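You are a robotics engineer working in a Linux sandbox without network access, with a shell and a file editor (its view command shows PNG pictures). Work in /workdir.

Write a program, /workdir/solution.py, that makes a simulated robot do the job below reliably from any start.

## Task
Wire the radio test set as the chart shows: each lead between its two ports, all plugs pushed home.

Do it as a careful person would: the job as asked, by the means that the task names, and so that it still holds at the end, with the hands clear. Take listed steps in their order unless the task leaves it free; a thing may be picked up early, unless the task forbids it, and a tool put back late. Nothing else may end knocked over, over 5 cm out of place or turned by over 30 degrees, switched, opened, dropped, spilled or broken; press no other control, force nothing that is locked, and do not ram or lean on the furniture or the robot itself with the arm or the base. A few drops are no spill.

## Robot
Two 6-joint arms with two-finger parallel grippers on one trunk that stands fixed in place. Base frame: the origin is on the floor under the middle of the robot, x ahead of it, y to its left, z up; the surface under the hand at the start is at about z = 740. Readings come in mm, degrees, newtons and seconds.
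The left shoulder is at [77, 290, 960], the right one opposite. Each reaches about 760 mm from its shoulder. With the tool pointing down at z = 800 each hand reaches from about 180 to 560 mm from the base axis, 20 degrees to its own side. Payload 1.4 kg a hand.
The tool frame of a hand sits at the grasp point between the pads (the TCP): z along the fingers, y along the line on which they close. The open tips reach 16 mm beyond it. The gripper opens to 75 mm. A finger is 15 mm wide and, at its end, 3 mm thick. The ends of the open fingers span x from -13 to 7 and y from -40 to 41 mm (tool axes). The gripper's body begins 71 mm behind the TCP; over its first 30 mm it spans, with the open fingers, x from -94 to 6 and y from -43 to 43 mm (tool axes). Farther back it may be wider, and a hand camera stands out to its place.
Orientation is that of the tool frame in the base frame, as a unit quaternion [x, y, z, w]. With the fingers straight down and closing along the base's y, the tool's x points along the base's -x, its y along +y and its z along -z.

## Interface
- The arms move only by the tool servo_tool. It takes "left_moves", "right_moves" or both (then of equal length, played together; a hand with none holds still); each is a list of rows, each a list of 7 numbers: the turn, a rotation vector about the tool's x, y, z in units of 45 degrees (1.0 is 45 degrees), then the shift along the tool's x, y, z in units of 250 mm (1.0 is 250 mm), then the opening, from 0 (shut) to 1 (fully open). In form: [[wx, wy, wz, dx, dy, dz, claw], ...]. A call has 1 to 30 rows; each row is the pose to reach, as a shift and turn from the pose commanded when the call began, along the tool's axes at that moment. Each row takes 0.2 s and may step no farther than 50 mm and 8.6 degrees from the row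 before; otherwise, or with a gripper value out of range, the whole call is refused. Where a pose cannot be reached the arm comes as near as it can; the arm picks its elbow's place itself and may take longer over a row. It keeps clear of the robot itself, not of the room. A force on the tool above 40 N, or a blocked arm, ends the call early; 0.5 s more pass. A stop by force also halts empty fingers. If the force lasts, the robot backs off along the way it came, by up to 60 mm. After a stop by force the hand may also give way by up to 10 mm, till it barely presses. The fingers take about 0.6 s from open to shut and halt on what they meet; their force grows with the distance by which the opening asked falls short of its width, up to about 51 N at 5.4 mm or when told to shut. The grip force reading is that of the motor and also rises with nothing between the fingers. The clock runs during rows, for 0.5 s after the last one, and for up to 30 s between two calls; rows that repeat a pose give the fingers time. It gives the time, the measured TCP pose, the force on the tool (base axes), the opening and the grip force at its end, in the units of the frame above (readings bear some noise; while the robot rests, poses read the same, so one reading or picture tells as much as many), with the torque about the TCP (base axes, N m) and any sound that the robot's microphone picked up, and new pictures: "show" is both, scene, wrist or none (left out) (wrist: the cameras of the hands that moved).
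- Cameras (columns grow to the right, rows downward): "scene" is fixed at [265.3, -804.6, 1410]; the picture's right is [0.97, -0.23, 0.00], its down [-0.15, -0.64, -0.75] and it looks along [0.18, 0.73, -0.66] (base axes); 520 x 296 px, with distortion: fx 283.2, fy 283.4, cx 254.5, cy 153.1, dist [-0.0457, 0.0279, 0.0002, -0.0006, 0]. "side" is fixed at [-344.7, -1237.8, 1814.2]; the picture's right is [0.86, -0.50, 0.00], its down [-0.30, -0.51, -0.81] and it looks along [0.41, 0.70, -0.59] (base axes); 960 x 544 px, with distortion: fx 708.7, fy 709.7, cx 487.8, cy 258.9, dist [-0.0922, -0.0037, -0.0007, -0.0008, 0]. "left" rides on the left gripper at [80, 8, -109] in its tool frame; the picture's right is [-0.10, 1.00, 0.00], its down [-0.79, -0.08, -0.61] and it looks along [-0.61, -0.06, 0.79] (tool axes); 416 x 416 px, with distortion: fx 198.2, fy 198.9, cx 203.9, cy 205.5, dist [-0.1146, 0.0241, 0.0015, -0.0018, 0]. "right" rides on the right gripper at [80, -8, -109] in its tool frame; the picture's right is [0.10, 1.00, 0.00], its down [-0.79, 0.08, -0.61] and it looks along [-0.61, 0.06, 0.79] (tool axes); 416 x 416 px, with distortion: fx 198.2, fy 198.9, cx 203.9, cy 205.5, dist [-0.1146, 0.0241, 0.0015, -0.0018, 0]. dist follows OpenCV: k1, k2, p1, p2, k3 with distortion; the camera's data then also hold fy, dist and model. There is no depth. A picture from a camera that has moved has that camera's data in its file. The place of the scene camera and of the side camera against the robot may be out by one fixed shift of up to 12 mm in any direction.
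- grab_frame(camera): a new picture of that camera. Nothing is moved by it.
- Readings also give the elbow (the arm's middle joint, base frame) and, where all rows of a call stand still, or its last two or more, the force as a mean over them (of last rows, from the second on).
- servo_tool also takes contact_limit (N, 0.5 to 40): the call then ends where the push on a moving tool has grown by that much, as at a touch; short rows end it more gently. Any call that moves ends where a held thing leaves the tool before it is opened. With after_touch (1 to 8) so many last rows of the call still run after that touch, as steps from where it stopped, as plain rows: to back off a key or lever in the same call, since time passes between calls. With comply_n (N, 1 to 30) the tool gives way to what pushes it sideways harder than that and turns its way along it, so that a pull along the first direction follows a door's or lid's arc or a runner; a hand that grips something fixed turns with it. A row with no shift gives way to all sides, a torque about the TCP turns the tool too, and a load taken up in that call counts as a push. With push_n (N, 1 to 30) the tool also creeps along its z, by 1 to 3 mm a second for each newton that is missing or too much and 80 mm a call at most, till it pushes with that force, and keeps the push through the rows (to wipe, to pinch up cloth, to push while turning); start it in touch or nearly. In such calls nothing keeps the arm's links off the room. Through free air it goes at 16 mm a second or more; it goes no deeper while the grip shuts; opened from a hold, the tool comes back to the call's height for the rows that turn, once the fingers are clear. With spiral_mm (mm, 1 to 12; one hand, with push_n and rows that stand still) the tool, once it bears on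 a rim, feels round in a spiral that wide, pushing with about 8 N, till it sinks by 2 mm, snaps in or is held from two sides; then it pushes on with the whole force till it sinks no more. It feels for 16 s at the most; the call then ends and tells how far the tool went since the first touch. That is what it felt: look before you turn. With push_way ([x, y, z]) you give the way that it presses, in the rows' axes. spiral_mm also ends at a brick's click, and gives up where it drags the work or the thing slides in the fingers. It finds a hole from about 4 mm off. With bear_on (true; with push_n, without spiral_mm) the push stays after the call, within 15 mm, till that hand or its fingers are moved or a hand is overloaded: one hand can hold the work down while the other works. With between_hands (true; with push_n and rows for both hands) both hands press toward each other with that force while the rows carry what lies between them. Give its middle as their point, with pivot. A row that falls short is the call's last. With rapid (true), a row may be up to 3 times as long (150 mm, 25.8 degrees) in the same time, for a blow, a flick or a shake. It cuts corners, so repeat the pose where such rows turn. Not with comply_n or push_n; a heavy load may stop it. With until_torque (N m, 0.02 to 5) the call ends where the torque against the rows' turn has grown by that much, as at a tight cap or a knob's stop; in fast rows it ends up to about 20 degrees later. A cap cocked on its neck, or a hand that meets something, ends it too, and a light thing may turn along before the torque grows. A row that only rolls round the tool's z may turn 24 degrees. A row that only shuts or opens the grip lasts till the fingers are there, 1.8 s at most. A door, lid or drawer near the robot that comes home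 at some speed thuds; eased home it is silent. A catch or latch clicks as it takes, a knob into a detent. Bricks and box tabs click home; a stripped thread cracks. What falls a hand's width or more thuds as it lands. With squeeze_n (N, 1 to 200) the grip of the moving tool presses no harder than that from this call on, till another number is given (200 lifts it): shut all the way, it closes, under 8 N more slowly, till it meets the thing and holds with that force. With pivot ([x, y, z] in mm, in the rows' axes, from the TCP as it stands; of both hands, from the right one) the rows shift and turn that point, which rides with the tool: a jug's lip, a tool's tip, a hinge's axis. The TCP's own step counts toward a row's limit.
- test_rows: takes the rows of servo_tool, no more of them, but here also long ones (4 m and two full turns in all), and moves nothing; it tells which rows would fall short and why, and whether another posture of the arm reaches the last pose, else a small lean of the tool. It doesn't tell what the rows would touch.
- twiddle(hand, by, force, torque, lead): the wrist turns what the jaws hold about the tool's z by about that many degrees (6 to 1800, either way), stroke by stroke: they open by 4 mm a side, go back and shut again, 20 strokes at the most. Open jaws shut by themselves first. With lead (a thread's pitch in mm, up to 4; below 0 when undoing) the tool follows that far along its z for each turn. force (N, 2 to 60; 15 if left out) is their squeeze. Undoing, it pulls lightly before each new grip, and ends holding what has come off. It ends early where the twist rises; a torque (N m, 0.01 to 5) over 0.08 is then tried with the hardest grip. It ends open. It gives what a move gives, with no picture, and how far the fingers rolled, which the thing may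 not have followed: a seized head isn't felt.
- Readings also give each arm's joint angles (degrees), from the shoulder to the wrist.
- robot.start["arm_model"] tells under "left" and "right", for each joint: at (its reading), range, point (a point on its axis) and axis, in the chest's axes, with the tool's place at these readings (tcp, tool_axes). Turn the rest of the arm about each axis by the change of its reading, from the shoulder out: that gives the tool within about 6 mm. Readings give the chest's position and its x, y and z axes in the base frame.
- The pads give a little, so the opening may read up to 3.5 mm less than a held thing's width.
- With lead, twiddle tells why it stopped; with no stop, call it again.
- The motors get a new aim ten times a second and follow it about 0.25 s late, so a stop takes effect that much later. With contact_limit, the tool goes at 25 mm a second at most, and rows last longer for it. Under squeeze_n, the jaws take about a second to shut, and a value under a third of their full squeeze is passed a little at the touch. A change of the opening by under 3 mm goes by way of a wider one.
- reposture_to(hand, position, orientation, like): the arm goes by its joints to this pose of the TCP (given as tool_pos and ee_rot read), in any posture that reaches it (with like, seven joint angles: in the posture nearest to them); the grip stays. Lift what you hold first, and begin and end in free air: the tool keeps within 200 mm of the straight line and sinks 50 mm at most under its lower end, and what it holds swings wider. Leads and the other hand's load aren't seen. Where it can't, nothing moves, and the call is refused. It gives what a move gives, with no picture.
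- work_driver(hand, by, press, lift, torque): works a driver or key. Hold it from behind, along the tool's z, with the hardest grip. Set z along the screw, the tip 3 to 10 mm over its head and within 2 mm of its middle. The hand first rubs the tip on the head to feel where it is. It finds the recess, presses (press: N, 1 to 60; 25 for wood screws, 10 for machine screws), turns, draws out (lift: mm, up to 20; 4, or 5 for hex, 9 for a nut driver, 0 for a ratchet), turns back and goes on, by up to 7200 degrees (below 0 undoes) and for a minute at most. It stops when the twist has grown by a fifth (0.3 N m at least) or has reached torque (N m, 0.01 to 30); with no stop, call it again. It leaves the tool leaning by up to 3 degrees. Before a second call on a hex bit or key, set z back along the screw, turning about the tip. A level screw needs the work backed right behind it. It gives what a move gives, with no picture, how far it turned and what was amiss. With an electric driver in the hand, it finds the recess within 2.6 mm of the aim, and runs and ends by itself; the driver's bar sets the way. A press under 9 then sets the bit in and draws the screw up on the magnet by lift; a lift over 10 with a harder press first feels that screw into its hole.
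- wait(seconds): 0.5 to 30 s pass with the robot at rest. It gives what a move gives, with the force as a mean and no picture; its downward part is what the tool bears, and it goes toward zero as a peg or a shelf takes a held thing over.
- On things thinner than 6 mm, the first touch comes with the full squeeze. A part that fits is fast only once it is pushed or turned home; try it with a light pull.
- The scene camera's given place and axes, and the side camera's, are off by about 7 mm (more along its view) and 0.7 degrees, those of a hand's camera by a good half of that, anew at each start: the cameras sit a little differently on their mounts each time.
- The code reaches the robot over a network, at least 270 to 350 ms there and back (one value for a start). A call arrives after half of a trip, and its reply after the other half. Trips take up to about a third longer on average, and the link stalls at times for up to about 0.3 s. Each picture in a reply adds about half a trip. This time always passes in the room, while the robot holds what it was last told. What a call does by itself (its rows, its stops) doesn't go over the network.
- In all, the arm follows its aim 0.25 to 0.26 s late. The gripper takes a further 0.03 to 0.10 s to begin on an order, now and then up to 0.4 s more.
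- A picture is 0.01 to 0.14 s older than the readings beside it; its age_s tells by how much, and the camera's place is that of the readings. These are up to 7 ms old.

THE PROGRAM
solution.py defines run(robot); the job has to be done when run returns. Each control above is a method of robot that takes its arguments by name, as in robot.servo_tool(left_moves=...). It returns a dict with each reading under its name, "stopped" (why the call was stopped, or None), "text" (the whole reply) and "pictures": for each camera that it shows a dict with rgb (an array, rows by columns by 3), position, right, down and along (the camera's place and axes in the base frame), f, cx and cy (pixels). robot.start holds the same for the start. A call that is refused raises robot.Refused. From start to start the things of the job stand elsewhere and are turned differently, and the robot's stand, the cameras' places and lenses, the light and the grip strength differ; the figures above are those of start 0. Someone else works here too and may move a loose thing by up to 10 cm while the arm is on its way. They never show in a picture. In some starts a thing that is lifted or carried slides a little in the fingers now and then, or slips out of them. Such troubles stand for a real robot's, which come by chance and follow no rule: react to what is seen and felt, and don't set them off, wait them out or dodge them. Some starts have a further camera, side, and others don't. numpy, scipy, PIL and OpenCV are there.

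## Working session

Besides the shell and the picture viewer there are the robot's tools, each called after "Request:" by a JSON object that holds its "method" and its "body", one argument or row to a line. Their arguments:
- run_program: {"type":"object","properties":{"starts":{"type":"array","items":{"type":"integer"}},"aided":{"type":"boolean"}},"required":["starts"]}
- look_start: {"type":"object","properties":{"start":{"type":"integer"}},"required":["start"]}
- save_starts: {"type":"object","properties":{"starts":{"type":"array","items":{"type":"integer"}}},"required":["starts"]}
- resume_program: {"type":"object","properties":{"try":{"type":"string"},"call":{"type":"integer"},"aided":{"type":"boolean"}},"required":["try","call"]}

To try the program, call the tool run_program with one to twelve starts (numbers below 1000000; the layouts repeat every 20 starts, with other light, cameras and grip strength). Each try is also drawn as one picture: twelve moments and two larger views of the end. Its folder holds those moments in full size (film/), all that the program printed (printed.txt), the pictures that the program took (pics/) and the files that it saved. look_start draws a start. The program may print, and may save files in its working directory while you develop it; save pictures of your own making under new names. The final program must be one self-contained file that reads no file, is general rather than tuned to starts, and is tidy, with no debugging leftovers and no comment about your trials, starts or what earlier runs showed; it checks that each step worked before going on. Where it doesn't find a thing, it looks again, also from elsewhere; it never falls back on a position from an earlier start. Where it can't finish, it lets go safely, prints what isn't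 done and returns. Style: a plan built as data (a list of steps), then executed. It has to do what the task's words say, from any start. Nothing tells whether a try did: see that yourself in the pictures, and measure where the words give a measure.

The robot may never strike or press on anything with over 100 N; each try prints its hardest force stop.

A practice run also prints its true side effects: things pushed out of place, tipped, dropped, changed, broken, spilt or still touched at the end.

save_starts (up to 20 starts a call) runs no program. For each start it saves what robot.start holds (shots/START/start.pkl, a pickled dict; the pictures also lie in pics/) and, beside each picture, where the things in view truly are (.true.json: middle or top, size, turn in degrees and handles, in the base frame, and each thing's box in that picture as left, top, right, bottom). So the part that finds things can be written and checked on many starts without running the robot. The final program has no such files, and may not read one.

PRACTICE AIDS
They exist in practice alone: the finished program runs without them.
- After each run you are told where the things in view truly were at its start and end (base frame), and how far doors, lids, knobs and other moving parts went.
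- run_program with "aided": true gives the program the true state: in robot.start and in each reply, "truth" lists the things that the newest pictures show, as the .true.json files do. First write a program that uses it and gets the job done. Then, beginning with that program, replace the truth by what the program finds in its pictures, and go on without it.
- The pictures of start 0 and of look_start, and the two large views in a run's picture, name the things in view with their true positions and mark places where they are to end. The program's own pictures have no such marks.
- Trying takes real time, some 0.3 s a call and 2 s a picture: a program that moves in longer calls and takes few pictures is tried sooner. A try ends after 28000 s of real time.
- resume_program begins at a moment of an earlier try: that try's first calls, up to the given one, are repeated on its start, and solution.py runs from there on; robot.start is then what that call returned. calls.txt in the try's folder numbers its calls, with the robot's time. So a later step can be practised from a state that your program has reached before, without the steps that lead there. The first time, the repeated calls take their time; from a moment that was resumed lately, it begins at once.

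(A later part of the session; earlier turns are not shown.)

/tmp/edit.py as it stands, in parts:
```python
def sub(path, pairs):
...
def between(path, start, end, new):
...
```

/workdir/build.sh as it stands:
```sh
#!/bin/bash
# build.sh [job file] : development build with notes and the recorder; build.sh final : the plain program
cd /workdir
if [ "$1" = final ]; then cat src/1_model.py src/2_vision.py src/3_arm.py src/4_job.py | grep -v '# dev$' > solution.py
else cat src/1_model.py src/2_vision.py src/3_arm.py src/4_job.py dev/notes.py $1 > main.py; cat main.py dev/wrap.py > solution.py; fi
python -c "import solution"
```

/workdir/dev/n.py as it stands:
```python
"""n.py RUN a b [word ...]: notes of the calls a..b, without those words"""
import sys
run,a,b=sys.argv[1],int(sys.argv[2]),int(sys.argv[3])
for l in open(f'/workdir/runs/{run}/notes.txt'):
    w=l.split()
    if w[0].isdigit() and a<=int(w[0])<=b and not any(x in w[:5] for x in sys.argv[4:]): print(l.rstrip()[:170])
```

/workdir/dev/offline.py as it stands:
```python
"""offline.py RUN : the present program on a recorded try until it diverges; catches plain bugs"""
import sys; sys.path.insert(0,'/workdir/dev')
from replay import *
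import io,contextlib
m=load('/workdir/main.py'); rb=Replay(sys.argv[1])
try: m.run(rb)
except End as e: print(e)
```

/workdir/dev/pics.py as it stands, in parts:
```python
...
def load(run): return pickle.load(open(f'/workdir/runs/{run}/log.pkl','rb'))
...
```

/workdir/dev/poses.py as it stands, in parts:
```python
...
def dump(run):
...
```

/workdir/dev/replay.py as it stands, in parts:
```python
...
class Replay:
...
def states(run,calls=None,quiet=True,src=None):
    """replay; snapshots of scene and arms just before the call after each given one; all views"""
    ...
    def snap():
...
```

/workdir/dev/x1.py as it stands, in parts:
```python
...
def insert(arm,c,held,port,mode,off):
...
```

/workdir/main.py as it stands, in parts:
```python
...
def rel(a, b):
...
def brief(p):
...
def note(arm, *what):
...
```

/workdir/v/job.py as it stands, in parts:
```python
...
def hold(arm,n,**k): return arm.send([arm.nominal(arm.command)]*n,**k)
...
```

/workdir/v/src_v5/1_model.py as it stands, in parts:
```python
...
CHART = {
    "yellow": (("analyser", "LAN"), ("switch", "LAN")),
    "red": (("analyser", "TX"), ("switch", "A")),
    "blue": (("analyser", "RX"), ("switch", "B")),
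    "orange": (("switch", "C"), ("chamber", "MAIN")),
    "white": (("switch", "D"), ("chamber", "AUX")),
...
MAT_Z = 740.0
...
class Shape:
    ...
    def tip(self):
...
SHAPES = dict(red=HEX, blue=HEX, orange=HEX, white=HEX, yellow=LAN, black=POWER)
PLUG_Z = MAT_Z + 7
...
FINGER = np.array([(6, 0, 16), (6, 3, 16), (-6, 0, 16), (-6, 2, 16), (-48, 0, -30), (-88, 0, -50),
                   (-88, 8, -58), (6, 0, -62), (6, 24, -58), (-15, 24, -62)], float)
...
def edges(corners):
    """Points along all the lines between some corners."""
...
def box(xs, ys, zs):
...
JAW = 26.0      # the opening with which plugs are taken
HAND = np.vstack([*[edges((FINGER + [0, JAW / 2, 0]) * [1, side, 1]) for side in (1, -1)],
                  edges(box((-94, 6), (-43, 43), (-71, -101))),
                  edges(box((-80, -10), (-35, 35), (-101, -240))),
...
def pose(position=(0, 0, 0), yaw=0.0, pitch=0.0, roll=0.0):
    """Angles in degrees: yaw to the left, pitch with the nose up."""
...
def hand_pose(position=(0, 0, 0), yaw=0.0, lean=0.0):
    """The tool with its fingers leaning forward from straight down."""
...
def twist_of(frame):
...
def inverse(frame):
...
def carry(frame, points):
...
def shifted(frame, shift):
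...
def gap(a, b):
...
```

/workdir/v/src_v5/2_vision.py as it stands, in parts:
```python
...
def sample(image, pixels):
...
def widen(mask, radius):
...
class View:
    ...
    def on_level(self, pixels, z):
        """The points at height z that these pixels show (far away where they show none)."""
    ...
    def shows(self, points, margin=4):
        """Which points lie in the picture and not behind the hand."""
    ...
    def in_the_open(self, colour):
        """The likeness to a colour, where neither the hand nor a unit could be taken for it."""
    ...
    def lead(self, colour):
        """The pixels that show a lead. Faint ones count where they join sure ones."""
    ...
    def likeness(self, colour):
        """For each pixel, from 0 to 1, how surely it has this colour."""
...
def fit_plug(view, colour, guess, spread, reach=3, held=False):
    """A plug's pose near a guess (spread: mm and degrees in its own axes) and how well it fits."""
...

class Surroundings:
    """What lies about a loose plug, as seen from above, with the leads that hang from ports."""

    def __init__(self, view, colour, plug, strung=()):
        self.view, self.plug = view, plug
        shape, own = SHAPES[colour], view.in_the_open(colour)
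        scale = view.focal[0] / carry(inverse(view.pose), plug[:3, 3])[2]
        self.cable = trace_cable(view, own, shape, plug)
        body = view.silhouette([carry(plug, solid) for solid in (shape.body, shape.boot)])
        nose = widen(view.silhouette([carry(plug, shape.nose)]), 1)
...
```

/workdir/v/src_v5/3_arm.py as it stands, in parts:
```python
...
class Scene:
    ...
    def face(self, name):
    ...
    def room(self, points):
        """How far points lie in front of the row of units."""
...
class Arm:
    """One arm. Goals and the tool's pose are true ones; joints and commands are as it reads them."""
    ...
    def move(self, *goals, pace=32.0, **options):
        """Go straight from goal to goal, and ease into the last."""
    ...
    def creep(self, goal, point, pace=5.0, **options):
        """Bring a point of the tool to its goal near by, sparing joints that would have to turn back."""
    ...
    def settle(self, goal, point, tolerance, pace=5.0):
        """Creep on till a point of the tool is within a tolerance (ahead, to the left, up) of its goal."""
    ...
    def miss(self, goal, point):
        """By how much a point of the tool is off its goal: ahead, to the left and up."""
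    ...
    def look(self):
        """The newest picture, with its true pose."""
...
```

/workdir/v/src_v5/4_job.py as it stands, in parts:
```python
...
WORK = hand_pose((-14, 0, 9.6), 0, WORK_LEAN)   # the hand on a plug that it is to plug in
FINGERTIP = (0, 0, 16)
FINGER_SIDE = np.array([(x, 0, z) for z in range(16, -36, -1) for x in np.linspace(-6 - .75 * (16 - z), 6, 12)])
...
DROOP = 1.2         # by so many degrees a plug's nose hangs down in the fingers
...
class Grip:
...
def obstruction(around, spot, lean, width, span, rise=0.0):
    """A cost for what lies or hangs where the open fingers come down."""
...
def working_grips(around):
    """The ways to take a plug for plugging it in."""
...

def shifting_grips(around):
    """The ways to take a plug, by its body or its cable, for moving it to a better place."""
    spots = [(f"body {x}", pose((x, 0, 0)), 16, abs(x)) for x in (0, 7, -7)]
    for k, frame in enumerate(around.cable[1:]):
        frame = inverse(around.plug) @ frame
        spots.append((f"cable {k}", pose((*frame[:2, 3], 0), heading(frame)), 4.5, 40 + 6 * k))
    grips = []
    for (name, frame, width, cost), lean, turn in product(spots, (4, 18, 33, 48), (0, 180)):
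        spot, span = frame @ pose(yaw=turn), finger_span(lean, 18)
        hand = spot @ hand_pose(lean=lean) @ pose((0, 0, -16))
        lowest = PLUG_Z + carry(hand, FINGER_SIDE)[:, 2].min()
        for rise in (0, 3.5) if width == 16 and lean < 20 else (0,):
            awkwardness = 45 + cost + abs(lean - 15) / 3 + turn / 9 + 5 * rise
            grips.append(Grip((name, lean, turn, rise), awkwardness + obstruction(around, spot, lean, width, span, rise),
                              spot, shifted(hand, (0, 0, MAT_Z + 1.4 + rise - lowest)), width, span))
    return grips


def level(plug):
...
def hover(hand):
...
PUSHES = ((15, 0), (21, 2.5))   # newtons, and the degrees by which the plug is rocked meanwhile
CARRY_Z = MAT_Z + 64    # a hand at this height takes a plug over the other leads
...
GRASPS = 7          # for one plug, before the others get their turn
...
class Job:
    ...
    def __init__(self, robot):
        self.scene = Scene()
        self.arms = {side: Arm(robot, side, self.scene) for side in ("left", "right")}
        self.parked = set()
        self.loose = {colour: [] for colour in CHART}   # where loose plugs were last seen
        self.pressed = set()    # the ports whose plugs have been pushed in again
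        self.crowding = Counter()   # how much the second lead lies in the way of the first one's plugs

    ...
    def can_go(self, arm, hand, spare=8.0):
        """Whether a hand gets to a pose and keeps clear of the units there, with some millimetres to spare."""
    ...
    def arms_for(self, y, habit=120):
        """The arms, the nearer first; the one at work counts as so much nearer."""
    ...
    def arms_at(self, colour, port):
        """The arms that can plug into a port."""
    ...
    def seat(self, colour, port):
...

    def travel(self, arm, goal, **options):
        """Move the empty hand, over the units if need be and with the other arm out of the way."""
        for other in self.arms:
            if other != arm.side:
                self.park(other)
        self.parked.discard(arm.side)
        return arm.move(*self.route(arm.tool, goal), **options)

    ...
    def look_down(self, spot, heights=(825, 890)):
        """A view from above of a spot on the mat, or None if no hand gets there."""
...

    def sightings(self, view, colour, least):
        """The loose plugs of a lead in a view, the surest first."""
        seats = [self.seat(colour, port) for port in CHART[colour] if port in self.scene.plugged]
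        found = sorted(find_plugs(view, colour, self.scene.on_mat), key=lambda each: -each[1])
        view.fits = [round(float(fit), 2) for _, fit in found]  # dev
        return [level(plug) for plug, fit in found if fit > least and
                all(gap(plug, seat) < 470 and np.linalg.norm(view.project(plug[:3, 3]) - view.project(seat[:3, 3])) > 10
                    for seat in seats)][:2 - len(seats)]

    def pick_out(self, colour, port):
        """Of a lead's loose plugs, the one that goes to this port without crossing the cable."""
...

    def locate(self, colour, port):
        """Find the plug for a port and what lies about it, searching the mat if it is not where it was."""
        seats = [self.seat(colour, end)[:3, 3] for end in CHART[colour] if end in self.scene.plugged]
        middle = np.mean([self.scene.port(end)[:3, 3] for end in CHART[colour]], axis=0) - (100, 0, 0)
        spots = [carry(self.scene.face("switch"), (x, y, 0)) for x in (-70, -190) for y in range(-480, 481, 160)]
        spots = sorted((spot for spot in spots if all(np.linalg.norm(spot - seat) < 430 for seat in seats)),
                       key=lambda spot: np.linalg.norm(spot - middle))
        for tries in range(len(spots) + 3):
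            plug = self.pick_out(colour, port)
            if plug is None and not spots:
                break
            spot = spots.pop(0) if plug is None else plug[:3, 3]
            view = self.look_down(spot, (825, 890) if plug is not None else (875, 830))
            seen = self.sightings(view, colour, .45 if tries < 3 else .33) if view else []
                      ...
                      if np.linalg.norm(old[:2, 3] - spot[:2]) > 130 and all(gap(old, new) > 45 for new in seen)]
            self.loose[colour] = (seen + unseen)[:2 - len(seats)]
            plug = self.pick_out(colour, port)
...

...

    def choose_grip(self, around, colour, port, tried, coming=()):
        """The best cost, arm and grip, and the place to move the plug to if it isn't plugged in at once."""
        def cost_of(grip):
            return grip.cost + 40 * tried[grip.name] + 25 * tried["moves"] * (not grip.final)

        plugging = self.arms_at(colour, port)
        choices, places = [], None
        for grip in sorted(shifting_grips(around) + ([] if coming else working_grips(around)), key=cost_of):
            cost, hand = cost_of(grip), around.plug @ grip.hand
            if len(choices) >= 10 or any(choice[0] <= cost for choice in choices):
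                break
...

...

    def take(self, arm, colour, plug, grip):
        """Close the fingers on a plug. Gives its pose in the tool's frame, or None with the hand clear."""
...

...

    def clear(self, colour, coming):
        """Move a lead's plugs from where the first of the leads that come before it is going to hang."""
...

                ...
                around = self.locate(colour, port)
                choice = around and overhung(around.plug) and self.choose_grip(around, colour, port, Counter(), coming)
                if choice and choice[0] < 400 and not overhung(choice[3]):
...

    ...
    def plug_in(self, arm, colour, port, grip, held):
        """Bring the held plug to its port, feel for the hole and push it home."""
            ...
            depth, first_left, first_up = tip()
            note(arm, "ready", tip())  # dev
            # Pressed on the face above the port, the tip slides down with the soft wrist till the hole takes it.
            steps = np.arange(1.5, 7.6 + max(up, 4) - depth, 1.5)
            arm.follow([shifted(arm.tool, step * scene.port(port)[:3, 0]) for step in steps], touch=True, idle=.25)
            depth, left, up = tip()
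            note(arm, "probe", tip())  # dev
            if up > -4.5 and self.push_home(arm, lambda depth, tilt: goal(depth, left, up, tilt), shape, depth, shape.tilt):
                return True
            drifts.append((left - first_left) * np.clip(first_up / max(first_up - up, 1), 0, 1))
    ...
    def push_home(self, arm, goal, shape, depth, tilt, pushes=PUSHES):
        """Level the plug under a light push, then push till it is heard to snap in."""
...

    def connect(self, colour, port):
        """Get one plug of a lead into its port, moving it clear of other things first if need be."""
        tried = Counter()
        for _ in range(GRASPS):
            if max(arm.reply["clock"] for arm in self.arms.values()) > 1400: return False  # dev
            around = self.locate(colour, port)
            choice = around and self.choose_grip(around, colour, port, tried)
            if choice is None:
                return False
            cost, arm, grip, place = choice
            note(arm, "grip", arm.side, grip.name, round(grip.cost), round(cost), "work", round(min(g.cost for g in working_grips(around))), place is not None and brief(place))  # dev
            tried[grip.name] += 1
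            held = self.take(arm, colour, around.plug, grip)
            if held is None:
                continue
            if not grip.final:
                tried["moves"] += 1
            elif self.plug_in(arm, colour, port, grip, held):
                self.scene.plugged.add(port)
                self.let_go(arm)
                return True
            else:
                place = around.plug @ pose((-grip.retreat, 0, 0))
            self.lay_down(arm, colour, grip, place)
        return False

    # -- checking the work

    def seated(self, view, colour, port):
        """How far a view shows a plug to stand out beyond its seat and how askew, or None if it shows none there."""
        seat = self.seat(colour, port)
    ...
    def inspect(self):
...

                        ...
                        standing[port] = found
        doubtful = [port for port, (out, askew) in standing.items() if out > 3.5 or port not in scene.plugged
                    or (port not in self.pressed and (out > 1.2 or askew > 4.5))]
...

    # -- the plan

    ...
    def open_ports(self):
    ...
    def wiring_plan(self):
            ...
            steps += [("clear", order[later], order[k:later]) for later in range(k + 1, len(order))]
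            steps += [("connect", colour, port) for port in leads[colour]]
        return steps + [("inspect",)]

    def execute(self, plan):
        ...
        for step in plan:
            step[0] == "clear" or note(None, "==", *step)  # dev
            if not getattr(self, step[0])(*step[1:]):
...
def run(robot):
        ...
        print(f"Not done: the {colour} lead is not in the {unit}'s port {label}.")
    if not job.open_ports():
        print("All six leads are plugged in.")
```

```bash
cd /workdir && grep -l "spiral" runs/*/*.py dev/*.py v/*/*.py 2>/dev/null | head; grep -h "spiral" runs/*/*.py dev/*.py 2>/dev/null | sort | uniq -c | cut -c1-220 | head; ls dev; cat dev/probes.py | head -40; python dev/probes.py 020 | tail -15 | cut -c1-200
```

```text
runs/005_start0/main.py
runs/005_start0/solution.py
runs/006_start0/main.py
runs/006_start0/solution.py
dev/x1.py
dev/x2.py
      3         arm.send([arm.nominal(arm.command)]*10,push_n=20,push_way=way,spiral_mm=4); say('spiral',arm); print('  tip',tip())
      3         hold(arm,10,push_n=20,push_way=way,spiral_mm=4); say(f'spiral {tip()}',arm)
      3     for c,k,mode,off in (('yellow',0,'plain',(0,0)),('red',0,'plain',(0,0)),('blue',0,'spiral',(2,1.5))):
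an1.py
an2.py
an3.py
arcs.py
ba0.py
ba1.py
ba2.py
ba3.py
base.py
brief.py
col0.py
col1.py
dims.py
e1.py
e2.py
e3.py
edit.py
evalh.py
evals.py
evalv.py
fing.py
fr0.py
fr1.py
fr2.py
fr3.py
geo0.py
geo1.py
hist.py
k0.py
lay.py
mont.py
multi.py
n.py
notes.py
odd.py
offline.py
pics.py
plug0.py
poses.py
probes.py
reach.py
replay.py
seats.py
t1.py
t_reach.py
t_repost.py
trace.py
track.py
views.py
vis0.py
wrap.py
wrench.py
x1.py
x2.py
x3.py
x4.py
x5.py
x5h.py
x6.py
x7.py
x8.py
xhead.py
y1.py
"""probes.py PREFIX... : joints and commands about every probe -> /tmp/probes.pkl"""
import sys,glob,pickle,re,numpy as np
sys.path.insert(0,'/workdir'); import main as m
out=[]
for run in sorted(sum((glob.glob(f'/workdir/runs/{p}_start*') for p in sys.argv[1:]),[])):
    s,log=pickle.load(open(run+'/log.pkl','rb'))
    class R: start=s
    arms=m.Job(R).arms; cmd={k:a.home_tool for k,a in arms.items()}; hist={}
    for k,(n,kw,r,t) in enumerate(log,1):
        if not isinstance(r,dict): continue
        if n=='reposture_to':
            cmd[kw['hand']]=m.pose(kw['position']); cmd[kw['hand']][:3,:3]=m.Rotation.from_quat(kw['orientation']).as_matrix()
        for side in arms:
            if side+'_moves' in kw:
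                row=np.array(kw[side+'_moves'][-1]); cmd[side]=cmd[side]@m.nudge(np.r_[row[3:6]*250,row[:3]*np.radians(45)])
                if r['stopped'] or 'out of reach' in r['text']: cmd[side]=arms[side].read_pose(r)
        hist[k]=(dict(cmd),r)
    L=open(run+'/notes.txt').read().split('\n'); step=None
    vec=lambda l:np.array(re.search(r'\[(.*?)\]',l)[1].split(),float)
    for i,l in enumerate(L):
        w=l.split()
        if l.startswith('== connect'): step=l[11:]
        if len(w)>3 and w[3]=='probe':
            k=int(w[0]); side={'l':'left','r':'right'}[w[2]]; a=arms[side]; d=dict(run=run.split('/')[-1],k=k,side=side,step=step,ready=vec(L[i-1]),probe=vec(l),snap=any('snap' in x for x in L[i+1:i+3] if ' push ' in x),first='hand' in L[i-3] and 'shut' in L[i-4])
            for tag,kk in(('0',k-1),('1',k)):
                a.read(hist[kk][1]); d['j'+tag]=a.joints; d['c'+tag]=a.invert(a.nominal,hist[kk][0][side],a.joints)
            tool,axes,points=a.chain(d['j0']); tip=m.carry(tool@m.inverse(m.WORK),(26,0,0))
            d['J']=np.cross(axes,tip-points).T
            out.append(d)
pickle.dump(out,open('/tmp/probes.pkl','wb')); print(len(out))
138
```

```bash
cd /workdir && grep -i -A1 "spiral" runs/005_start0/printed.txt runs/006_start0/printed.txt | cut -c1-420 | head -20; cat > /tmp/pr.py <<'EOF'
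import pickle,numpy as np
P=pickle.load(open('/tmp/probes.pkl','rb'))
for lan in (0,1):
  for lo,hi in ((0,15),(15,30),(30,40),(40,90)):
    q=[d for d in P if d['first'] and (d['step'].startswith('yellow'))==lan and lo<=abs(np.degrees(d['j0'][0]))<hi]
    a=[d for d in P if not d['first'] and (d['step'].startswith('yellow'))==lan and lo<=abs(np.degrees(d['j0'][0]))<hi]
    if q: print('LAN' if lan else 'rnd',lo,hi,'first',sum(d['snap'] for d in q),'/',len(q),'later',sum(d['snap'] for d in a),'/',len(a),'drift',np.round([np.sign(d['j0'][0])*(d['probe'][1]-d['ready'][1]) for d in q],1)[:14])
EOF
python /tmp/pr.py
```

```text
runs/005_start0/printed.txt:blue 0 spiral
runs/005_start0/printed.txt-  look 12 0.57 [-3.3  0.5 -0.1 -1.2  0.6 -0.5] [379.  279.  746.9]
--
runs/005_start0/printed.txt:  spiral t=263 f=[-11.6  -1.7   4.1] w=14.4 None ["left joints allow a turn about the tool's z of: [130.0, -100.0]", 'the left tool went since the first touch: [0.3, 0.6, -0.2]', 'stops so far: 1, the hardest at 41 N']
runs/005_start0/printed.txt-  tip [-12.    0.8  -2.8  42.6   0.2  -1.5]
--
runs/006_start0/printed.txt:spiral [ 2.4  6.9 -9.7 -4.3  2.9 -0.2] t=123 p=[449.6 347.7 773.4] f=[-10.1  -0.5   4.1] w=14.4  ['the left tool went since the first touch: [-0.1, 2.6, 2.0]'] [([455, 350, 762.0], -91, 87)]
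runs/006_start0/printed.txt-back -1 [ 2.6  8.6 -9.7 -0.2  0.8  0. ] t=124 p=[449.3 348.4 772.3] f=[-3.1 -0.6  1.3] w=14.4  [] [([455, 352, 761.0], -90, 89)]
--
runs/006_start0/printed.txt:spiral [-10.9  19.4 -21.5   0.8   8.3   0.3] t=154 p=[437.7 359.  764.8] f=[-9.4 -1.4  3.9] w=14.4  ['the left tool went since the first touch: [-12.6, 15.3, -2.1]'] [([440, 364, 752.0], -90, 82)]
runs/006_start0/printed.txt-back -14 [  2.8  25.1 -11.4   1.8  -2.1   0.5] t=157 p=[449.3 364.3 768.8] f=[-4.4 -1.3  2.6] w=14.4  [] [([455, 368, 758.0], -90, 92)]
--
runs/006_start0/printed.txt:spiral [ 3.9  5.6 -0.6 -0.4  5.5  2.9] t=192 p=[451.7 343.8 784.1] f=[-10.6  -0.3   1.8] w=14.4  ['the left tool went since the first touch: [1.2, 1.5, -0.2]'] [([455, 350, 772.0], -87, 84)]
runs/006_start0/printed.txt-comply [ 5.3  2.  -3.4 -2.5  4.9  1.7] t=196 p=[452.9 341.3 781. ] f=[-20.    0.7   6.5] w=14.4  [] [([455, 347, 769.0], -88, 84)]
rnd 0 15 first 18 / 20 later 2 / 3 drift [ 0.7  2.  -0.1 -0.4 -0.3 -0.1 -0.2  0.8  0.  -0.6  0.5  1.4 -0.4  0.4]
rnd 15 30 first 27 / 29 later 1 / 7 drift [ 0.3  0.8 -1.9  0.4  0.4 -0.5 -0.6  0.8  1.8  0.1  2.5  0.2 -1.   0. ]
rnd 30 40 first 18 / 19 later 1 / 8 drift [-0.6 -0.6 -1.4 -0.1  0.   0.7  0.2 -0.6 -0.7 -0.5 -0.6 -0.6 -0.5  6.4]
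rnd 40 90 first 12 / 15 later 1 / 7 drift [-1.  -0.2 -1.3  0.7  3.6 -0.2 -0.2 -1.7 -0.5  0.9  0.4 -2.3 -0.3  0.5]
LAN 0 15 first 4 / 5 later 1 / 5 drift [-0.4 -0.1 -0.2 -1.  -0.7]
LAN 15 30 first 2 / 3 later 2 / 3 drift [ 0.5 -1.6  0.2]
LAN 30 40 first 4 / 6 later 1 / 4 drift [ 2.7  1.3 -1.7  1.9 -1.1 -0.8]
LAN 40 90 first 1 / 2 later 1 / 2 drift [-0.5  2.3]
```

```bash
cd /workdir && python dev/n.py 020_start19 157 182 standoff; python dev/multi.py 020 out 19:157,158,166,167,172,173,174,178,179,180 c=4 s=1; cat dev/xhead.py | head -30; cat dev/y1.py | head -30
```

```text
157 455s l locate 5 [0.83] [(363, 140, 90)] f[-3. 2. -0.]
157 455s l grip left ('body 0', 4, 0, 0) 51 121 work 671 (417, 158, -40) f[-3. 2. -0.]
158 463s l hover 3 0.84 [-1.9 -0.4 -1.3 0.7 1.6 -4.7] f[3. -1. -1.]
160 466s l down [-0.3 -1.8 1.3] f[0. 0. 2.] [('yel', 387, 117, 747, 26, 90), ('blu', 365, 145, 748, 86, 85)]
161 468s l down [-0.4 -1.6 1.2] f[0. 0. 1.] [('yel', 387, 117, 747, 26, 90), ('blu', 365, 145, 748, 86, 85)]
162 469s l shut 14.4 f[0. 0. 2.] [('yel', 390, 113, 747, 20, 90), ('blu', 367, 143, 748, 85, 85)]
166 482s l STOP f[3. -2. -0.] stopped in row 9 (left hand): the held thing left the tool; the comman
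166 482s l locate 3 [0.66, ('again', 0.0)] [(450, 124, -3)] f[3. -2. -0.] stopped in row 9 (left hand): the held thing left the tool; the comman
166 482s l grip left ('work', 0) 275 275 work 275 False f[3. -2. -0.] stopped in row 9 (left hand): the held thing left the tool; the comman
168 488s l hover 6 0.51 [1.2 -0. 0.5 -3.5 2.1 -1.9] f[0. 0. 1.]
170 492s l down [-1.5 -0.9 0.4] f[-2. -0. 4.] [('blu', 455, 125, 748, -1, 85)]
171 493s l shut 12.5 f[-2. 0. 4.] [('blu', 455, 123, 748, -6, 89)]
172 496s l in hand 0.46 0.4 f[-3. 3. 2.] [('blu', 482, 96, 764, -4, 97)]
176 505s l ready [-7.7 8.7 -5. ] f[-4. 4. 2.] [('blu', 496, 95, 763, -4, 97)]
177 509s l probe [-1. 15.1 -15. ] f[-7. 4. 3.] [('blu', 502, 100, 754, -3, 95)]
178 512s l in hand 0.45 0.0 f[-0. 3. -3.] [('blu', 490, 95, 766, -4, 98)]
182 520s l ready [-8.3 7.1 1.1] f[-2. 3. -3.] [('blu', 494, 93, 768, -4, 97)]
import pickle
np.set_printoptions(precision=1,suppress=True,linewidth=200)
def rel(a,b):
    t=twist_of(inverse(a)@b); return np.r_[t[:3],np.degrees(t[3:])]
def grasp(lean=46,back=11): return hand_pose((-back,0,10.2),0,lean)
def restore(robot,run,call):
    S=pickle.load(open(f'/workdir/runs/{run}/states.pkl','rb'))[call]
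    scene=Scene(); scene.__dict__.update(S['scene']); arms={}
    for s in ('left','right'):
        a=arms[s]=Arm.__new__(Arm); a.__dict__.update(S[s]); a.robot,a.scene,a.reply=robot,scene,robot.start
    return scene,arms
def say(tag,arm):
    r=arm.reply; t=[l for l in r['text'].split('\n') if not l.startswith(('left_','right_','clock','chest','left joints','right joints','stops so','stopped','picture'))]
    tr=[(x['centre'],x['yaw'],x.get('tilt')) for x in r.get('truth',[]) if 'plug' in x['name'] and np.linalg.norm(np.array(x['centre'])-arm.tool[:3,3])<40]
    print(f"{tag} t={r['clock']:.0f} p={arm.tool[:3,3]} f={arm.force} w={arm.opening} {(r['stopped'] or '')[:60]} {t} {tr}".replace('.0,',','))
def hold(arm,n,**k): return arm.send([arm.nominal(arm.command)]*n,**k)

def run(robot):
    import pickle
    sc = Scene(); arm = Arm(robot, "right", sc); left = Arm(robot, "left", sc)
    left.move(hand_pose((310, 470, 960), 0, 10))
    out = []
    def test(goals):
        poses = [arm.nominal(arm.command)]; q = arm.joints
        for g in goals:
            for p in line(arm.true(q), g, 80, 20): q = arm.invert(arm.true, p, q)
            poses.append(arm.nominal(q))
        rows = [twist_of(inverse(poses[0]) @ each) for each in poses[1:]]
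        rows = [[*map(float, np.r_[row[3:] / np.radians(45), row[:3] / 250]), .3] for row in rows]
        return robot.test_rows(right_moves=rows)
    arm.move(hand_pose((400, -300, 830), 0, 20))
    first = True
    for lean in (48, 18):
      for y in (-500, -300, -100, 100):
        for yaw in (-80, -45, 0, 45, 80):
            xs = list(range(440, 199, -20)); goals = [hand_pose((x, y, 757), yaw, lean) for x in xs]
            ms = [round(arm.margin(g)) for g in goals]
            goals = [g for g, k in zip(goals, ms) if k > 0]
            if not goals: continue
            r = test(goals)
            out.append((lean, y, yaw, [(x, k) for x, k in zip(xs, ms) if k > 0], r))
    pickle.dump(out, open("out.pkl", "wb"))
```

View /workdir/v/out.png

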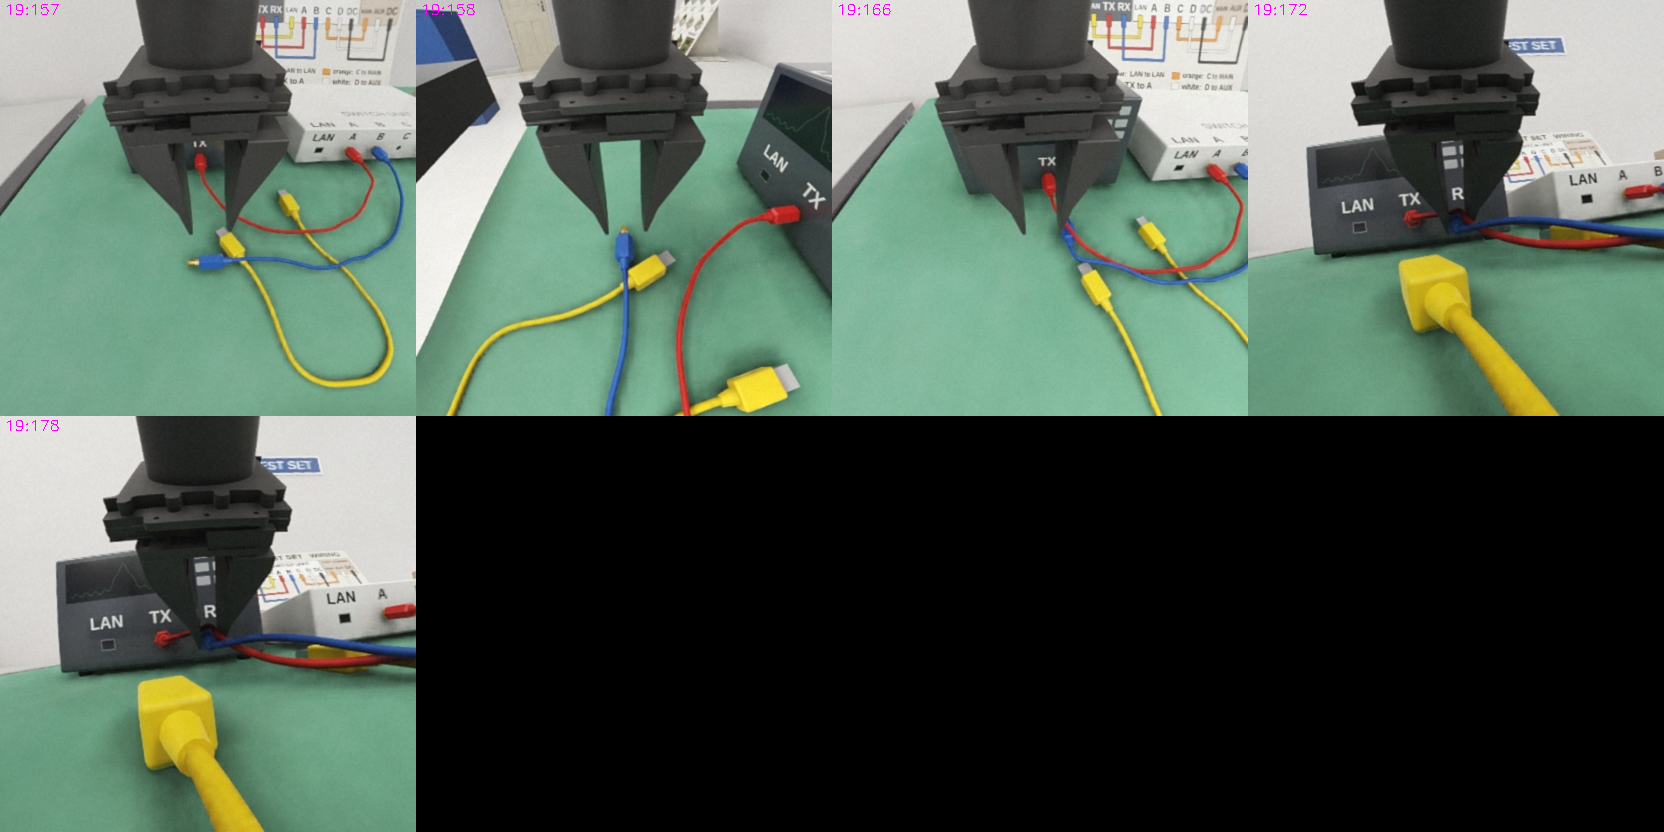

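```bash
cd /workdir && cat dev/edit.py && cat > /tmp/e.py <<'EOF'
import sys; sys.path.insert(0,'/workdir/dev')
from edit import *
sub('/workdir/src/1_model.py',[
('''HAND = np.vstack([*[edges((FINGER + [0, JAW / 2, 0]) * [1, side, 1]) for side in (1, -1)],
''','''FINGER_BULK = np.vstack([FINGER, (-60, 22, -33), (-88, 24, -48)])
HAND = np.vstack([*[edges((FINGER_BULK + [0, JAW / 2, 0]) * [1, side, 1]) for side in (1, -1)],
''')])
sub('/workdir/src/2_vision.py',[
('''class Surroundings:
''','''def find_cable(view, colour):
    """Frames along a lead's cable, were it on the mat, each with the share of clutter round it."""
    own = view.lead(colour)
    clutter = cv2.GaussianBlur((view.likeness("mat") < .35) * (1 - widen(own, 1)), (0, 0), 7)
    pixels = np.argwhere(own * view.in_the_open(colour) > .5)[:, ::-1].astype(float)
    points = view.on_level(pixels, MAT_Z + 2.3) if len(pixels) else []
    found = []
    for pixel, point in zip(pixels[::5], points[::5]):
        near = points[np.linalg.norm(points - point, axis=1) < 14, :2]
        if len(near) > 15 and np.linalg.norm(point - view.pose[:3, 3]) < 350:
            (across, along), axes = np.linalg.eigh(np.cov(near.T))
            frame = pose((*near.mean(0), PLUG_Z), np.degrees(np.arctan2(axes[1, 1], axes[0, 1])))
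            if across < 5 and along > 45 and all(gap(frame, other) > 10 for other, _ in found):
                found.append((frame, sample(clutter, pixel[None, None])[0, 0]))
    return found


class Surroundings:
''')])
J='/workdir/src/4_job.py'
sub(J,[
('''def shifting_grips(around):''','''def pinch(lean, rise=0.0):
    """The hand's pose with its fingertips just over the mat, under a frame at the height of a lying plug."""
    hand = hand_pose(lean=lean) @ pose((0, 0, -16))
    return shifted(hand, (0, 0, MAT_Z + 1.4 + rise - PLUG_Z - carry(hand, FINGER_SIDE)[:, 2].min()))


def shifting_grips(around):'''),
('''        hand = spot @ hand_pose(lean=lean) @ pose((0, 0, -16))
        lowest = PLUG_Z + carry(hand, FINGER_SIDE)[:, 2].min()
''',''),
('''            awkwardness = 45 + cost + abs(lean - 15) / 3 + turn / 9 + 5 * rise
            grips.append(Grip((name, lean, turn, rise), awkwardness + obstruction(around, spot, lean, width, span, rise),
                              spot, shifted(hand, (0, 0, MAT_Z + 1.4 + rise - lowest)), width, span))
''','''            awkwardness = 45 + cost + abs(lean - 15) / 3 + turn / 9 + 5 * rise
            total = awkwardness + obstruction(around, spot, lean, width, span, rise)
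            grips.append(Grip((name, lean, turn, rise), total, spot, spot @ pinch(lean, rise), width, span))
'''),
('''        self.pressed = set()    # the ports whose plugs have been pushed in again
''','''        self.attempts = []      # where the hand has tried to take things, twice if in vain
        self.pressed = set()    # the ports whose plugs have been pushed in again
        self.proud = []         # the ports whose plugs were last seen to stand out
'''),
('''    def sightings(self, view, colour, least):
        """The loose plugs of a lead in a view, the surest first."""
        seats = [self.seat(colour, port) for port in CHART[colour] if port in self.scene.plugged]
''','''    def sightings(self, view, colour, least):
        """The loose plugs of a lead in a view, the surest first."""
        seats = self.filled_seats(colour)
'''),
('''    def travel(self''','''    def filled_seats(self, colour):
        return [self.seat(colour, port) for port in CHART[colour] if port in self.scene.plugged]

    def travel(self'''),
('''    def locate(self, colour, port):
        """Find the plug for a port and what lies about it, searching the mat if it is not where it was."""
        seats = [self.seat(colour, end)[:3, 3] for end in CHART[colour] if end in self.scene.plugged]
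        middle = np.mean([self.scene.port(end)[:3, 3] for end in CHART[colour]], axis=0) - (100, 0, 0)
        spots = [carry(self.scene.face("switch"), (x, y, 0)) for x in (-70, -190) for y in range(-480, 481, 160)]
        spots = sorted((spot for spot in spots if all(np.linalg.norm(spot - seat) < 430 for seat in seats)),
                       key=lambda spot: np.linalg.norm(spot - middle))
''','''    def lookouts(self, colour):
        """Spots on the mat about which a lead may lie, the likeliest first."""
        middle = np.mean([self.scene.port(end)[:3, 3] for end in CHART[colour]], axis=0) - (100, 0, 0)
        spots = [self.scene.face("switch") @ pose((x, y, 0)) for x in (-70, -190) for y in range(-480, 481, 160)]
        spots = [spot[:3, 3] for spot in spots if all(gap(spot, seat) < 430 for seat in self.filled_seats(colour))]
        return sorted(spots, key=lambda spot: np.linalg.norm(spot - middle))

    def locate(self, colour, port):
        """Find the plug for a port and what lies about it, searching the mat if it is not where it was."""
        spots = self.lookouts(colour)
'''),
('''(seen + unseen)[:2 - len(seats)]''','''(seen + unseen)[:2 - len(self.filled_seats(colour))]'''),
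('''    def choose_grip(self, around, colour, port, tried, coming=()):
        """The best cost, arm and grip, and the place to move the plug to if it isn't plugged in at once."""
        def cost_of(grip):
            return grip.cost + 40 * tried[grip.name] + 25 * tried["moves"] * (not grip.final)

        plugging = self.arms_at(colour, port)
        choices, places = [], None
        for grip in sorted(shifting_grips(around) + ([] if coming else working_grips(around)), key=cost_of):
            cost, hand = cost_of(grip), around.plug @ grip.hand
''','''    def staleness(self, hand):
        """A cost for trying a grasp that is much like earlier ones."""
        apart = [np.r_[carry(hand, FINGERTIP) - carry(old, FINGERTIP), 25 * twist_of(inverse(old) @ hand)[3:]]
                 for old in self.attempts if gap(old, hand) < 30]
        return sum(45 * np.exp(-each @ each / 9 ** 2) for each in apart)

    def choose_grip(self, around, colour, port, moves=0, coming=()):
        """The best cost, arm and grip, and the place to move the plug to if it isn't plugged in at once."""
        grips = shifting_grips(around) + ([] if coming else working_grips(around))
        costs = [grip.cost + self.staleness(around.plug @ grip.hand) + 25 * moves * (not grip.final) for grip in grips]
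        plugging = self.arms_at(colour, port)
        choices, places = [], None
        for cost, grip in sorted(zip(costs, grips), key=lambda each: each[0]):
            hand = around.plug @ grip.hand
'''),
('''self.choose_grip(around, colour, port, Counter(), coming)''','''self.choose_grip(around, colour, port, 0, coming)'''),
])
between(J,'    def take(self, arm, colour, plug, grip):','    def clear(self, colour, coming):','''    def close_on(self, arm, goal):
        """Bring the open fingers down to a goal on the mat and shut them, unless something holds them up."""
        arm.settle(shifted(goal, (0, 0, 15)), FINGERTIP, (3, 1.5, 4), 12)
        for depth in (-.3, -1, -1.7):
            arm.creep(shifted(goal, (0, 0, depth)), FINGERTIP, touch=True)
            along, left, up = arm.miss(goal, FINGERTIP)
            note(arm, "down", np.r_[along, left, up])  # dev
            if (abs(along) < 3.5 and abs(left) < 3 and up < 1.2) or up > 6:
                break
        if up < 3:
            arm.grip(0)
            note(arm, "shut", arm.opening)  # dev
        return up < 3

    def take(self, arm, colour, plug, grip):
        """Close the fingers on a plug. Gives its pose in the tool's frame, or None with the hand clear."""
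        arm.claw = opening = grip.width + 10
        self.attempts.append(plug @ grip.hand)
        if self.travel(arm, hover(plug @ grip.hand), show="wrist"):
            view = arm.look()
            seen, fit = fit_plug(view, colour, plug, (2, 8, 1.5, 8, 2, 3), 10)
            note(arm, "hover", len(view.agreeing), round(float(fit), 2), rel(plug, seen))  # dev
            if fit < .12 and view.shows(carry(plug, box((-12, 12), (-7, 7), (0,)))).all():
                return None
            goal = (level(seen) if fit > .4 else plug) @ grip.hand
            if self.close_on(arm, goal) and (11 if grip.final else 0) <= arm.opening < 15.8:
                along, _, up = arm.miss(goal, FINGERTIP)
                self.loose[colour] = [other for other in self.loose[colour] if other is not plug]
                return inverse(grip.hand) @ pose((-along, 0, -up), 0, -DROOP)
            self.set_free(arm, opening)
        self.attempts.append(plug @ grip.hand)
        return None

    def let_go(self, arm, opening=JAW):
        arm.grip(opening)
        arm.move(shifted(arm.tool @ pose((0, 0, -22)), (0, 0, 28)), pace=14, rest=0)

    def set_free(self, arm, opening):
        """Let go on the mat. Its cable can twist a plug till it jams between the fingers: feel for that."""
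        place = arm.tool
        for wider in (48, 70):
            self.let_go(arm, opening)
            arm.grip(0)
            if arm.opening < 1:
                break
            note(arm, "WEDGED", arm.opening)  # dev
            arm.move(place, pace=10, touch=True)
            opening = wider
        else:
            self.let_go(arm, opening)
        arm.claw = JAW

    def lay_down(self, arm, colour, grip, place):
        """Carry the held plug to a place and leave it there. A plug that is lost is noted where the hand is."""
        hand = place @ grip.hand
        z = CARRY_Z if grip.final else hand[2, 3] + 7
        way = [shifted(end, (0, 0, z - end[2, 3])) for end in (arm.tool, hand)]
        if grip.final and arm.opening < .8:
            place = level(arm.tool)
        elif not arm.move(*way, shifted(hand, (0, 0, 1)), pace=16 if grip.final else 10, touch=True):
            place = level(arm.tool @ inverse(grip.hand))
        self.loose[colour].append(place)
        self.set_free(arm, grip.width + 10)

    def cable_holds(self, colour, port):
        """Hand poses on a lead's cable, those first that seem nearest to its loose plug and are least hindered."""
        plug, holds = self.pick_out(colour, port), []
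        for spot in self.lookouts(colour)[:4] if plug is None else [plug[:3, 3] - (60, 0, 0)]:
            view = self.look_down(spot, (875, 830))
            for frame, clutter in find_cable(view, colour) if view else ():
                from_seat = min([250, *[gap(frame, seat) for seat in self.filled_seats(colour)]])
                cost = self.scene.room(frame[None, :3, 3])[0] - from_seat if plug is None else gap(frame, plug)
                for lean, turn in product((18, 33, 48), (0, 180)):
                    hand = frame @ pose(yaw=turn) @ pinch(lean)
                    holds.append((cost + 300 * clutter + self.staleness(hand), hand))
        return [hand for _, hand in sorted(holds, key=lambda hold: hold[0])]

    def draw_out(self, colour, port):
        """Pull a lead into the open by its cable, for a plug that is hidden or can't be got at."""
        x, y, _ = self.scene.port(port)[:3, 3]
        for hand in self.cable_holds(colour, port):
            end = shifted(hand, (np.clip(x - 170 - hand[0, 3], -120, 60), np.clip((y - hand[1, 3]) / 4, -80, 80), 0))
            for arm in self.arms_for(hand[1, 3]):
                if all(self.can_go(arm, station, 0) for station in (hand, hover(hand), end)):
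                    note(arm, "DRAW OUT", brief(hand @ hand_pose()), brief(end))  # dev
                    arm.claw = 16
                    self.attempts.append(hand)
                    self.travel(arm, hover(hand), show="wrist")
                    arm.look()
                    if self.close_on(arm, hand):
                        arm.move(shifted(arm.tool, (0, 0, 5)), shifted(end, (0, 0, 5)), pace=10, touch=True)
                    self.set_free(arm, 16)
                    return True
        return False

''')
sub(J,[
('''            note(arm, "ready", tip())  # dev
''','''            note(arm, "ready", tip())  # dev
            if np.hypot(first_left - left, first_up - up) > 7:     # a caught lead holds the hand back
                break
'''),
('''            if up > -4.5 and self.push_home(arm, lambda depth, tilt: goal(depth, left, up, tilt), shape, depth, shape.tilt):
''','''            if (up > -4.5 or (len(drifts) > 1 and up > -9)) and self.push_home(
                    arm, lambda depth, tilt: goal(depth, left, up, tilt), shape, depth, shape.tilt):
'''),
])
between(J,'    def connect(self, colour, port):','    # -- checking the work','''    def connect(self, colour, port):
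        """Get one plug of a lead into its port, moving it clear of other things first if need be."""
        moves = pulls = 0
        for _ in range(GRASPS):
            if port in self.scene.plugged:
                break
            if max(arm.reply["clock"] for arm in self.arms.values()) > 2000: return False  # dev
            around = self.locate(colour, port)
            choice = around and self.choose_grip(around, colour, port, moves)
            if choice is None:
                pulls += 1
                if pulls > 2 or not self.draw_out(colour, port):
                    break
                continue
            cost, arm, grip, place = choice
            note(arm, "grip", arm.side, grip.name, round(grip.cost), round(cost), "work", round(min(g.cost for g in working_grips(around))), place is not None and brief(place))  # dev
            held = self.take(arm, colour, around.plug, grip)
            if held is None:
                continue
            if not grip.final:
                moves += 1
                self.lay_down(arm, colour, grip, place)
            elif self.plug_in(arm, colour, port, grip, held):
                self.scene.plugged.add(port)
                self.let_go(arm)
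            else:
                self.lay_down(arm, colour, grip, around.plug @ pose((-grip.retreat, 0, 0)))
        return port in self.scene.plugged

''')
between(J,'        doubtful = [port for port, (out, askew)','    # -- the plan','''        if popped:
            self.pressed.clear()
        self.proud = [port for port, (out, _) in standing.items() if out > 3.5]
        doubtful = [port for port, (out, askew) in standing.items() if port in self.proud or port not in scene.plugged
                    or (port not in self.pressed and (out > 1.2 or askew > 4.5))]
        scene.plugged = set(standing) if popped else (scene.plugged - empty) | set(standing)
        for port in doubtful:
            self.pressed.add(port)
            self.press(due[port], port, standing[port][0])
        return not (doubtful or self.open_ports())

    def press(self, colour, port, out):
        """Take a plug where it sticks in its port and push."""
        shape = SHAPES[colour]
        home = shape.tip - shape.shoulder

        def goal(depth, tilt=0.0):
            return self.seat(colour, port) @ pose((depth - home, 0, 0), 0, tilt) @ WORK

        for arm in self.arms_at(colour, port)[:1]:
            arm.claw = JAW
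            self.travel(arm, hover(goal(home - out)), show="wrist")
            arm.look()
            arm.settle(shifted(goal(home - out), (0, 0, 15)), FINGERTIP, (3, 1.5, 4), 12)
            arm.settle(goal(home - out), FINGERTIP, (2, 1.2, 1.5))
            arm.grip(0)
            note(arm, "PRESS", colour, port, arm.opening, arm.miss(goal(home - out), FINGERTIP))  # dev
            if arm.opening > 9:
                self.push_home(arm, goal, shape, home - out, 0, PUSHES if port in self.proud else PUSHES[:1])
            self.let_go(arm)

''')
sub(J,[
('''            steps += [("connect", colour, port) for port in leads[colour]]
''','''            # An end that failed gets another go before further leads are hung over it.
            steps += [("connect", colour, port) for port in [*leads[colour], *leads[colour]][:3]]
'''),
('''    if not job.open_ports():
''','''    for unit, label in job.proud:
        print(f"Not done: the plug in the {unit}'s port {label} was last seen standing out.")
    if not job.open_ports() and not job.proud:
'''),
('''            step[0] == "clear" or note(None, "==", *step)  # dev''','''            step[0] == "clear" or (step[0] == "connect" and step[2] in self.scene.plugged) or note(None, "==", *step)  # dev'''),
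])
EOF
python /tmp/e.py && ./build.sh && python dev/offline.py 020_start18 | tail -4 | cut -c1-200
```

```text
def sub(path, pairs):
    s = open(path).read()
    for a, b in pairs:
        assert s.count(a) == 1, (path, s.count(a), a[:70])
        s = s.replace(a, b)
    open(path, 'w').write(s)
def between(path, start, end, new):
    s = open(path).read()
    assert s.count(start) == 1, (s.count(start), start)
    i = s.index(start); j = s.index(end, i + 1) if end else len(s)
    open(path, 'w').write(s[:i] + new + s[j:])
43 148s l hover 4 0.69 [1.3 0.3 -1.1 0.3 1.5 0.3] f[3. -0. -1.]
45 152s l down [0.2 -1. 0.7] f[0. 0. 1.] [('yel', 425, 175, 747, 18, 90)]
46 154s l shut 14.4 f[0. 0. 3.] [('yel', 426, 174, 747, 17, 90)]
diverged at call 50: servo_tool ['left_moves'] vs servo_tool ['left_moves', 'show']
```

```bash
cd /workdir && cat > dev/snap.py <<'EOF'
"""snap.py RUN CALL: the scene and arms just after that call -> /workdir/v/snap.pkl"""
import sys,os; sys.path.insert(0,'/workdir/dev')
from replay import *
os.chdir('/tmp'); k=int(sys.argv[2])
m,rb,arms,out,views=states(sys.argv[1],[k]); pickle.dump(out[k],open('/workdir/v/snap.pkl','wb')); print(out[k]['scene']['plugged'])
EOF
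cat > dev/resume.py <<'EOF'

_Job = Job
class Job(_Job):
    def __init__(self, robot):
        import pickle
        S = pickle.load(open('/workdir/v/snap.pkl', 'rb'))
        init = Arm.__init__
        def restored(a, robot, side, scene):
            a.__dict__.update(S[side]); a.robot, a.scene, a.reply = robot, scene, robot.start
        Arm.__init__ = restored
        _Job.__init__(self, robot)
        self.scene.__dict__.update(S['scene'])
    def take_stock(self): return True
SURVEY = []
EOF
python dev/snap.py 020_start2 308 && ./build.sh dev/resume.py
```

```text
replay: done
{('chamber', 'MAIN'), ('switch', 'DC'), ('switch', 'D'), ('switch', 'B'), ('analyser', 'RX'), ('analyser', 'LAN'), ('switch', 'C'), ('chamber', 'DC'), ('chamber', 'AUX'), ('analyser', 'TX'), ('switch', 'LAN')}
```

Request:
{"method": "resume_program", "body": {
  "try": "020_start2",
  "call": 308,
  "aided": true
}}

```text
start 2: the program ran to its end; ended at 1300 s after 128 calls; force stops 0; side effects: none; picture: runs/021_start2/film.png
truly, at the start (base frame, mm): yellow lead middle [280.0, 24.0, 743.0]; yellow plug middle [396.0, 56.0, 747.0], turned -95.0 degrees; yellow plug middle [388.0, -29.0, 747.0], turned -95.0 degrees; red lead middle [314.0, -200.0, 744.0]; red plug middle [424.0, -160.0, 747.0], turned -91.0 degrees; red plug middle [423.0, -247.0, 747.0], turned -95.0 degrees; blue lead middle [392.0, 234.0, 743.0]; blue plug middle [497.0, 287.0, 747.0], turned -85.0 degrees; blue plug middle [505.0, 201.0, 747.0], turned -85.0 degrees; orange lead middle [250.0, -413.0, 744.0]; orange plug middle [367.0, -405.0, 747.0], turned -107.0 degrees; orange plug middle [341.0, -487.0, 747.0], turned -107.0 degrees; white lead middle [356.0, -253.0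, 743.0]; white plug middle [465.0, -208.0, 747.0], turned -89.0 degrees; white plug middle [466.0, -294.0, 747.0], turned -89.0 degrees; black lead middle [323.0, -395.0, 746.0]
truly, at the end (base frame, mm): yellow lead middle [424.0, 64.0, 751.0]; yellow plug middle [517.0, 194.0, 770.0], turned -87.0 degrees; yellow plug middle [517.0, -50.0, 770.0], turned -90.0 degrees; red lead middle [422.0, 19.0, 754.0]; red plug middle [515.0, 140.0, 770.0], turned -90.0 degrees; red plug middle [515.0, -102.0, 770.0], turned -90.0 degrees; blue lead middle [421.0, -35.0, 756.0]; blue plug middle [515.0, 85.0, 770.0], turned -90.0 degrees; blue plug middle [515.0, -154.0, 770.0], turned -91.0 degrees; orange lead middle [421.0, -325.0, 755.0]; orange plug middle [515.0, -206.0, 770.0], turned -90.0 degrees; orange plug middle [515.0, -445.0, 770.0], turned -91.0 degrees; white lead middle [422.0, -381.0, 755.0]; white plug middle [515.0, -259.0, 770.0], turned -87.0 degrees; white plug middle [515.0, -500.0, 770.0], turned -90.0 degrees; black lead middle [434.0, -422.0, 754.0]
All six leads are plugged in.
calls 128 pics 47 real 428 in calls 400
```

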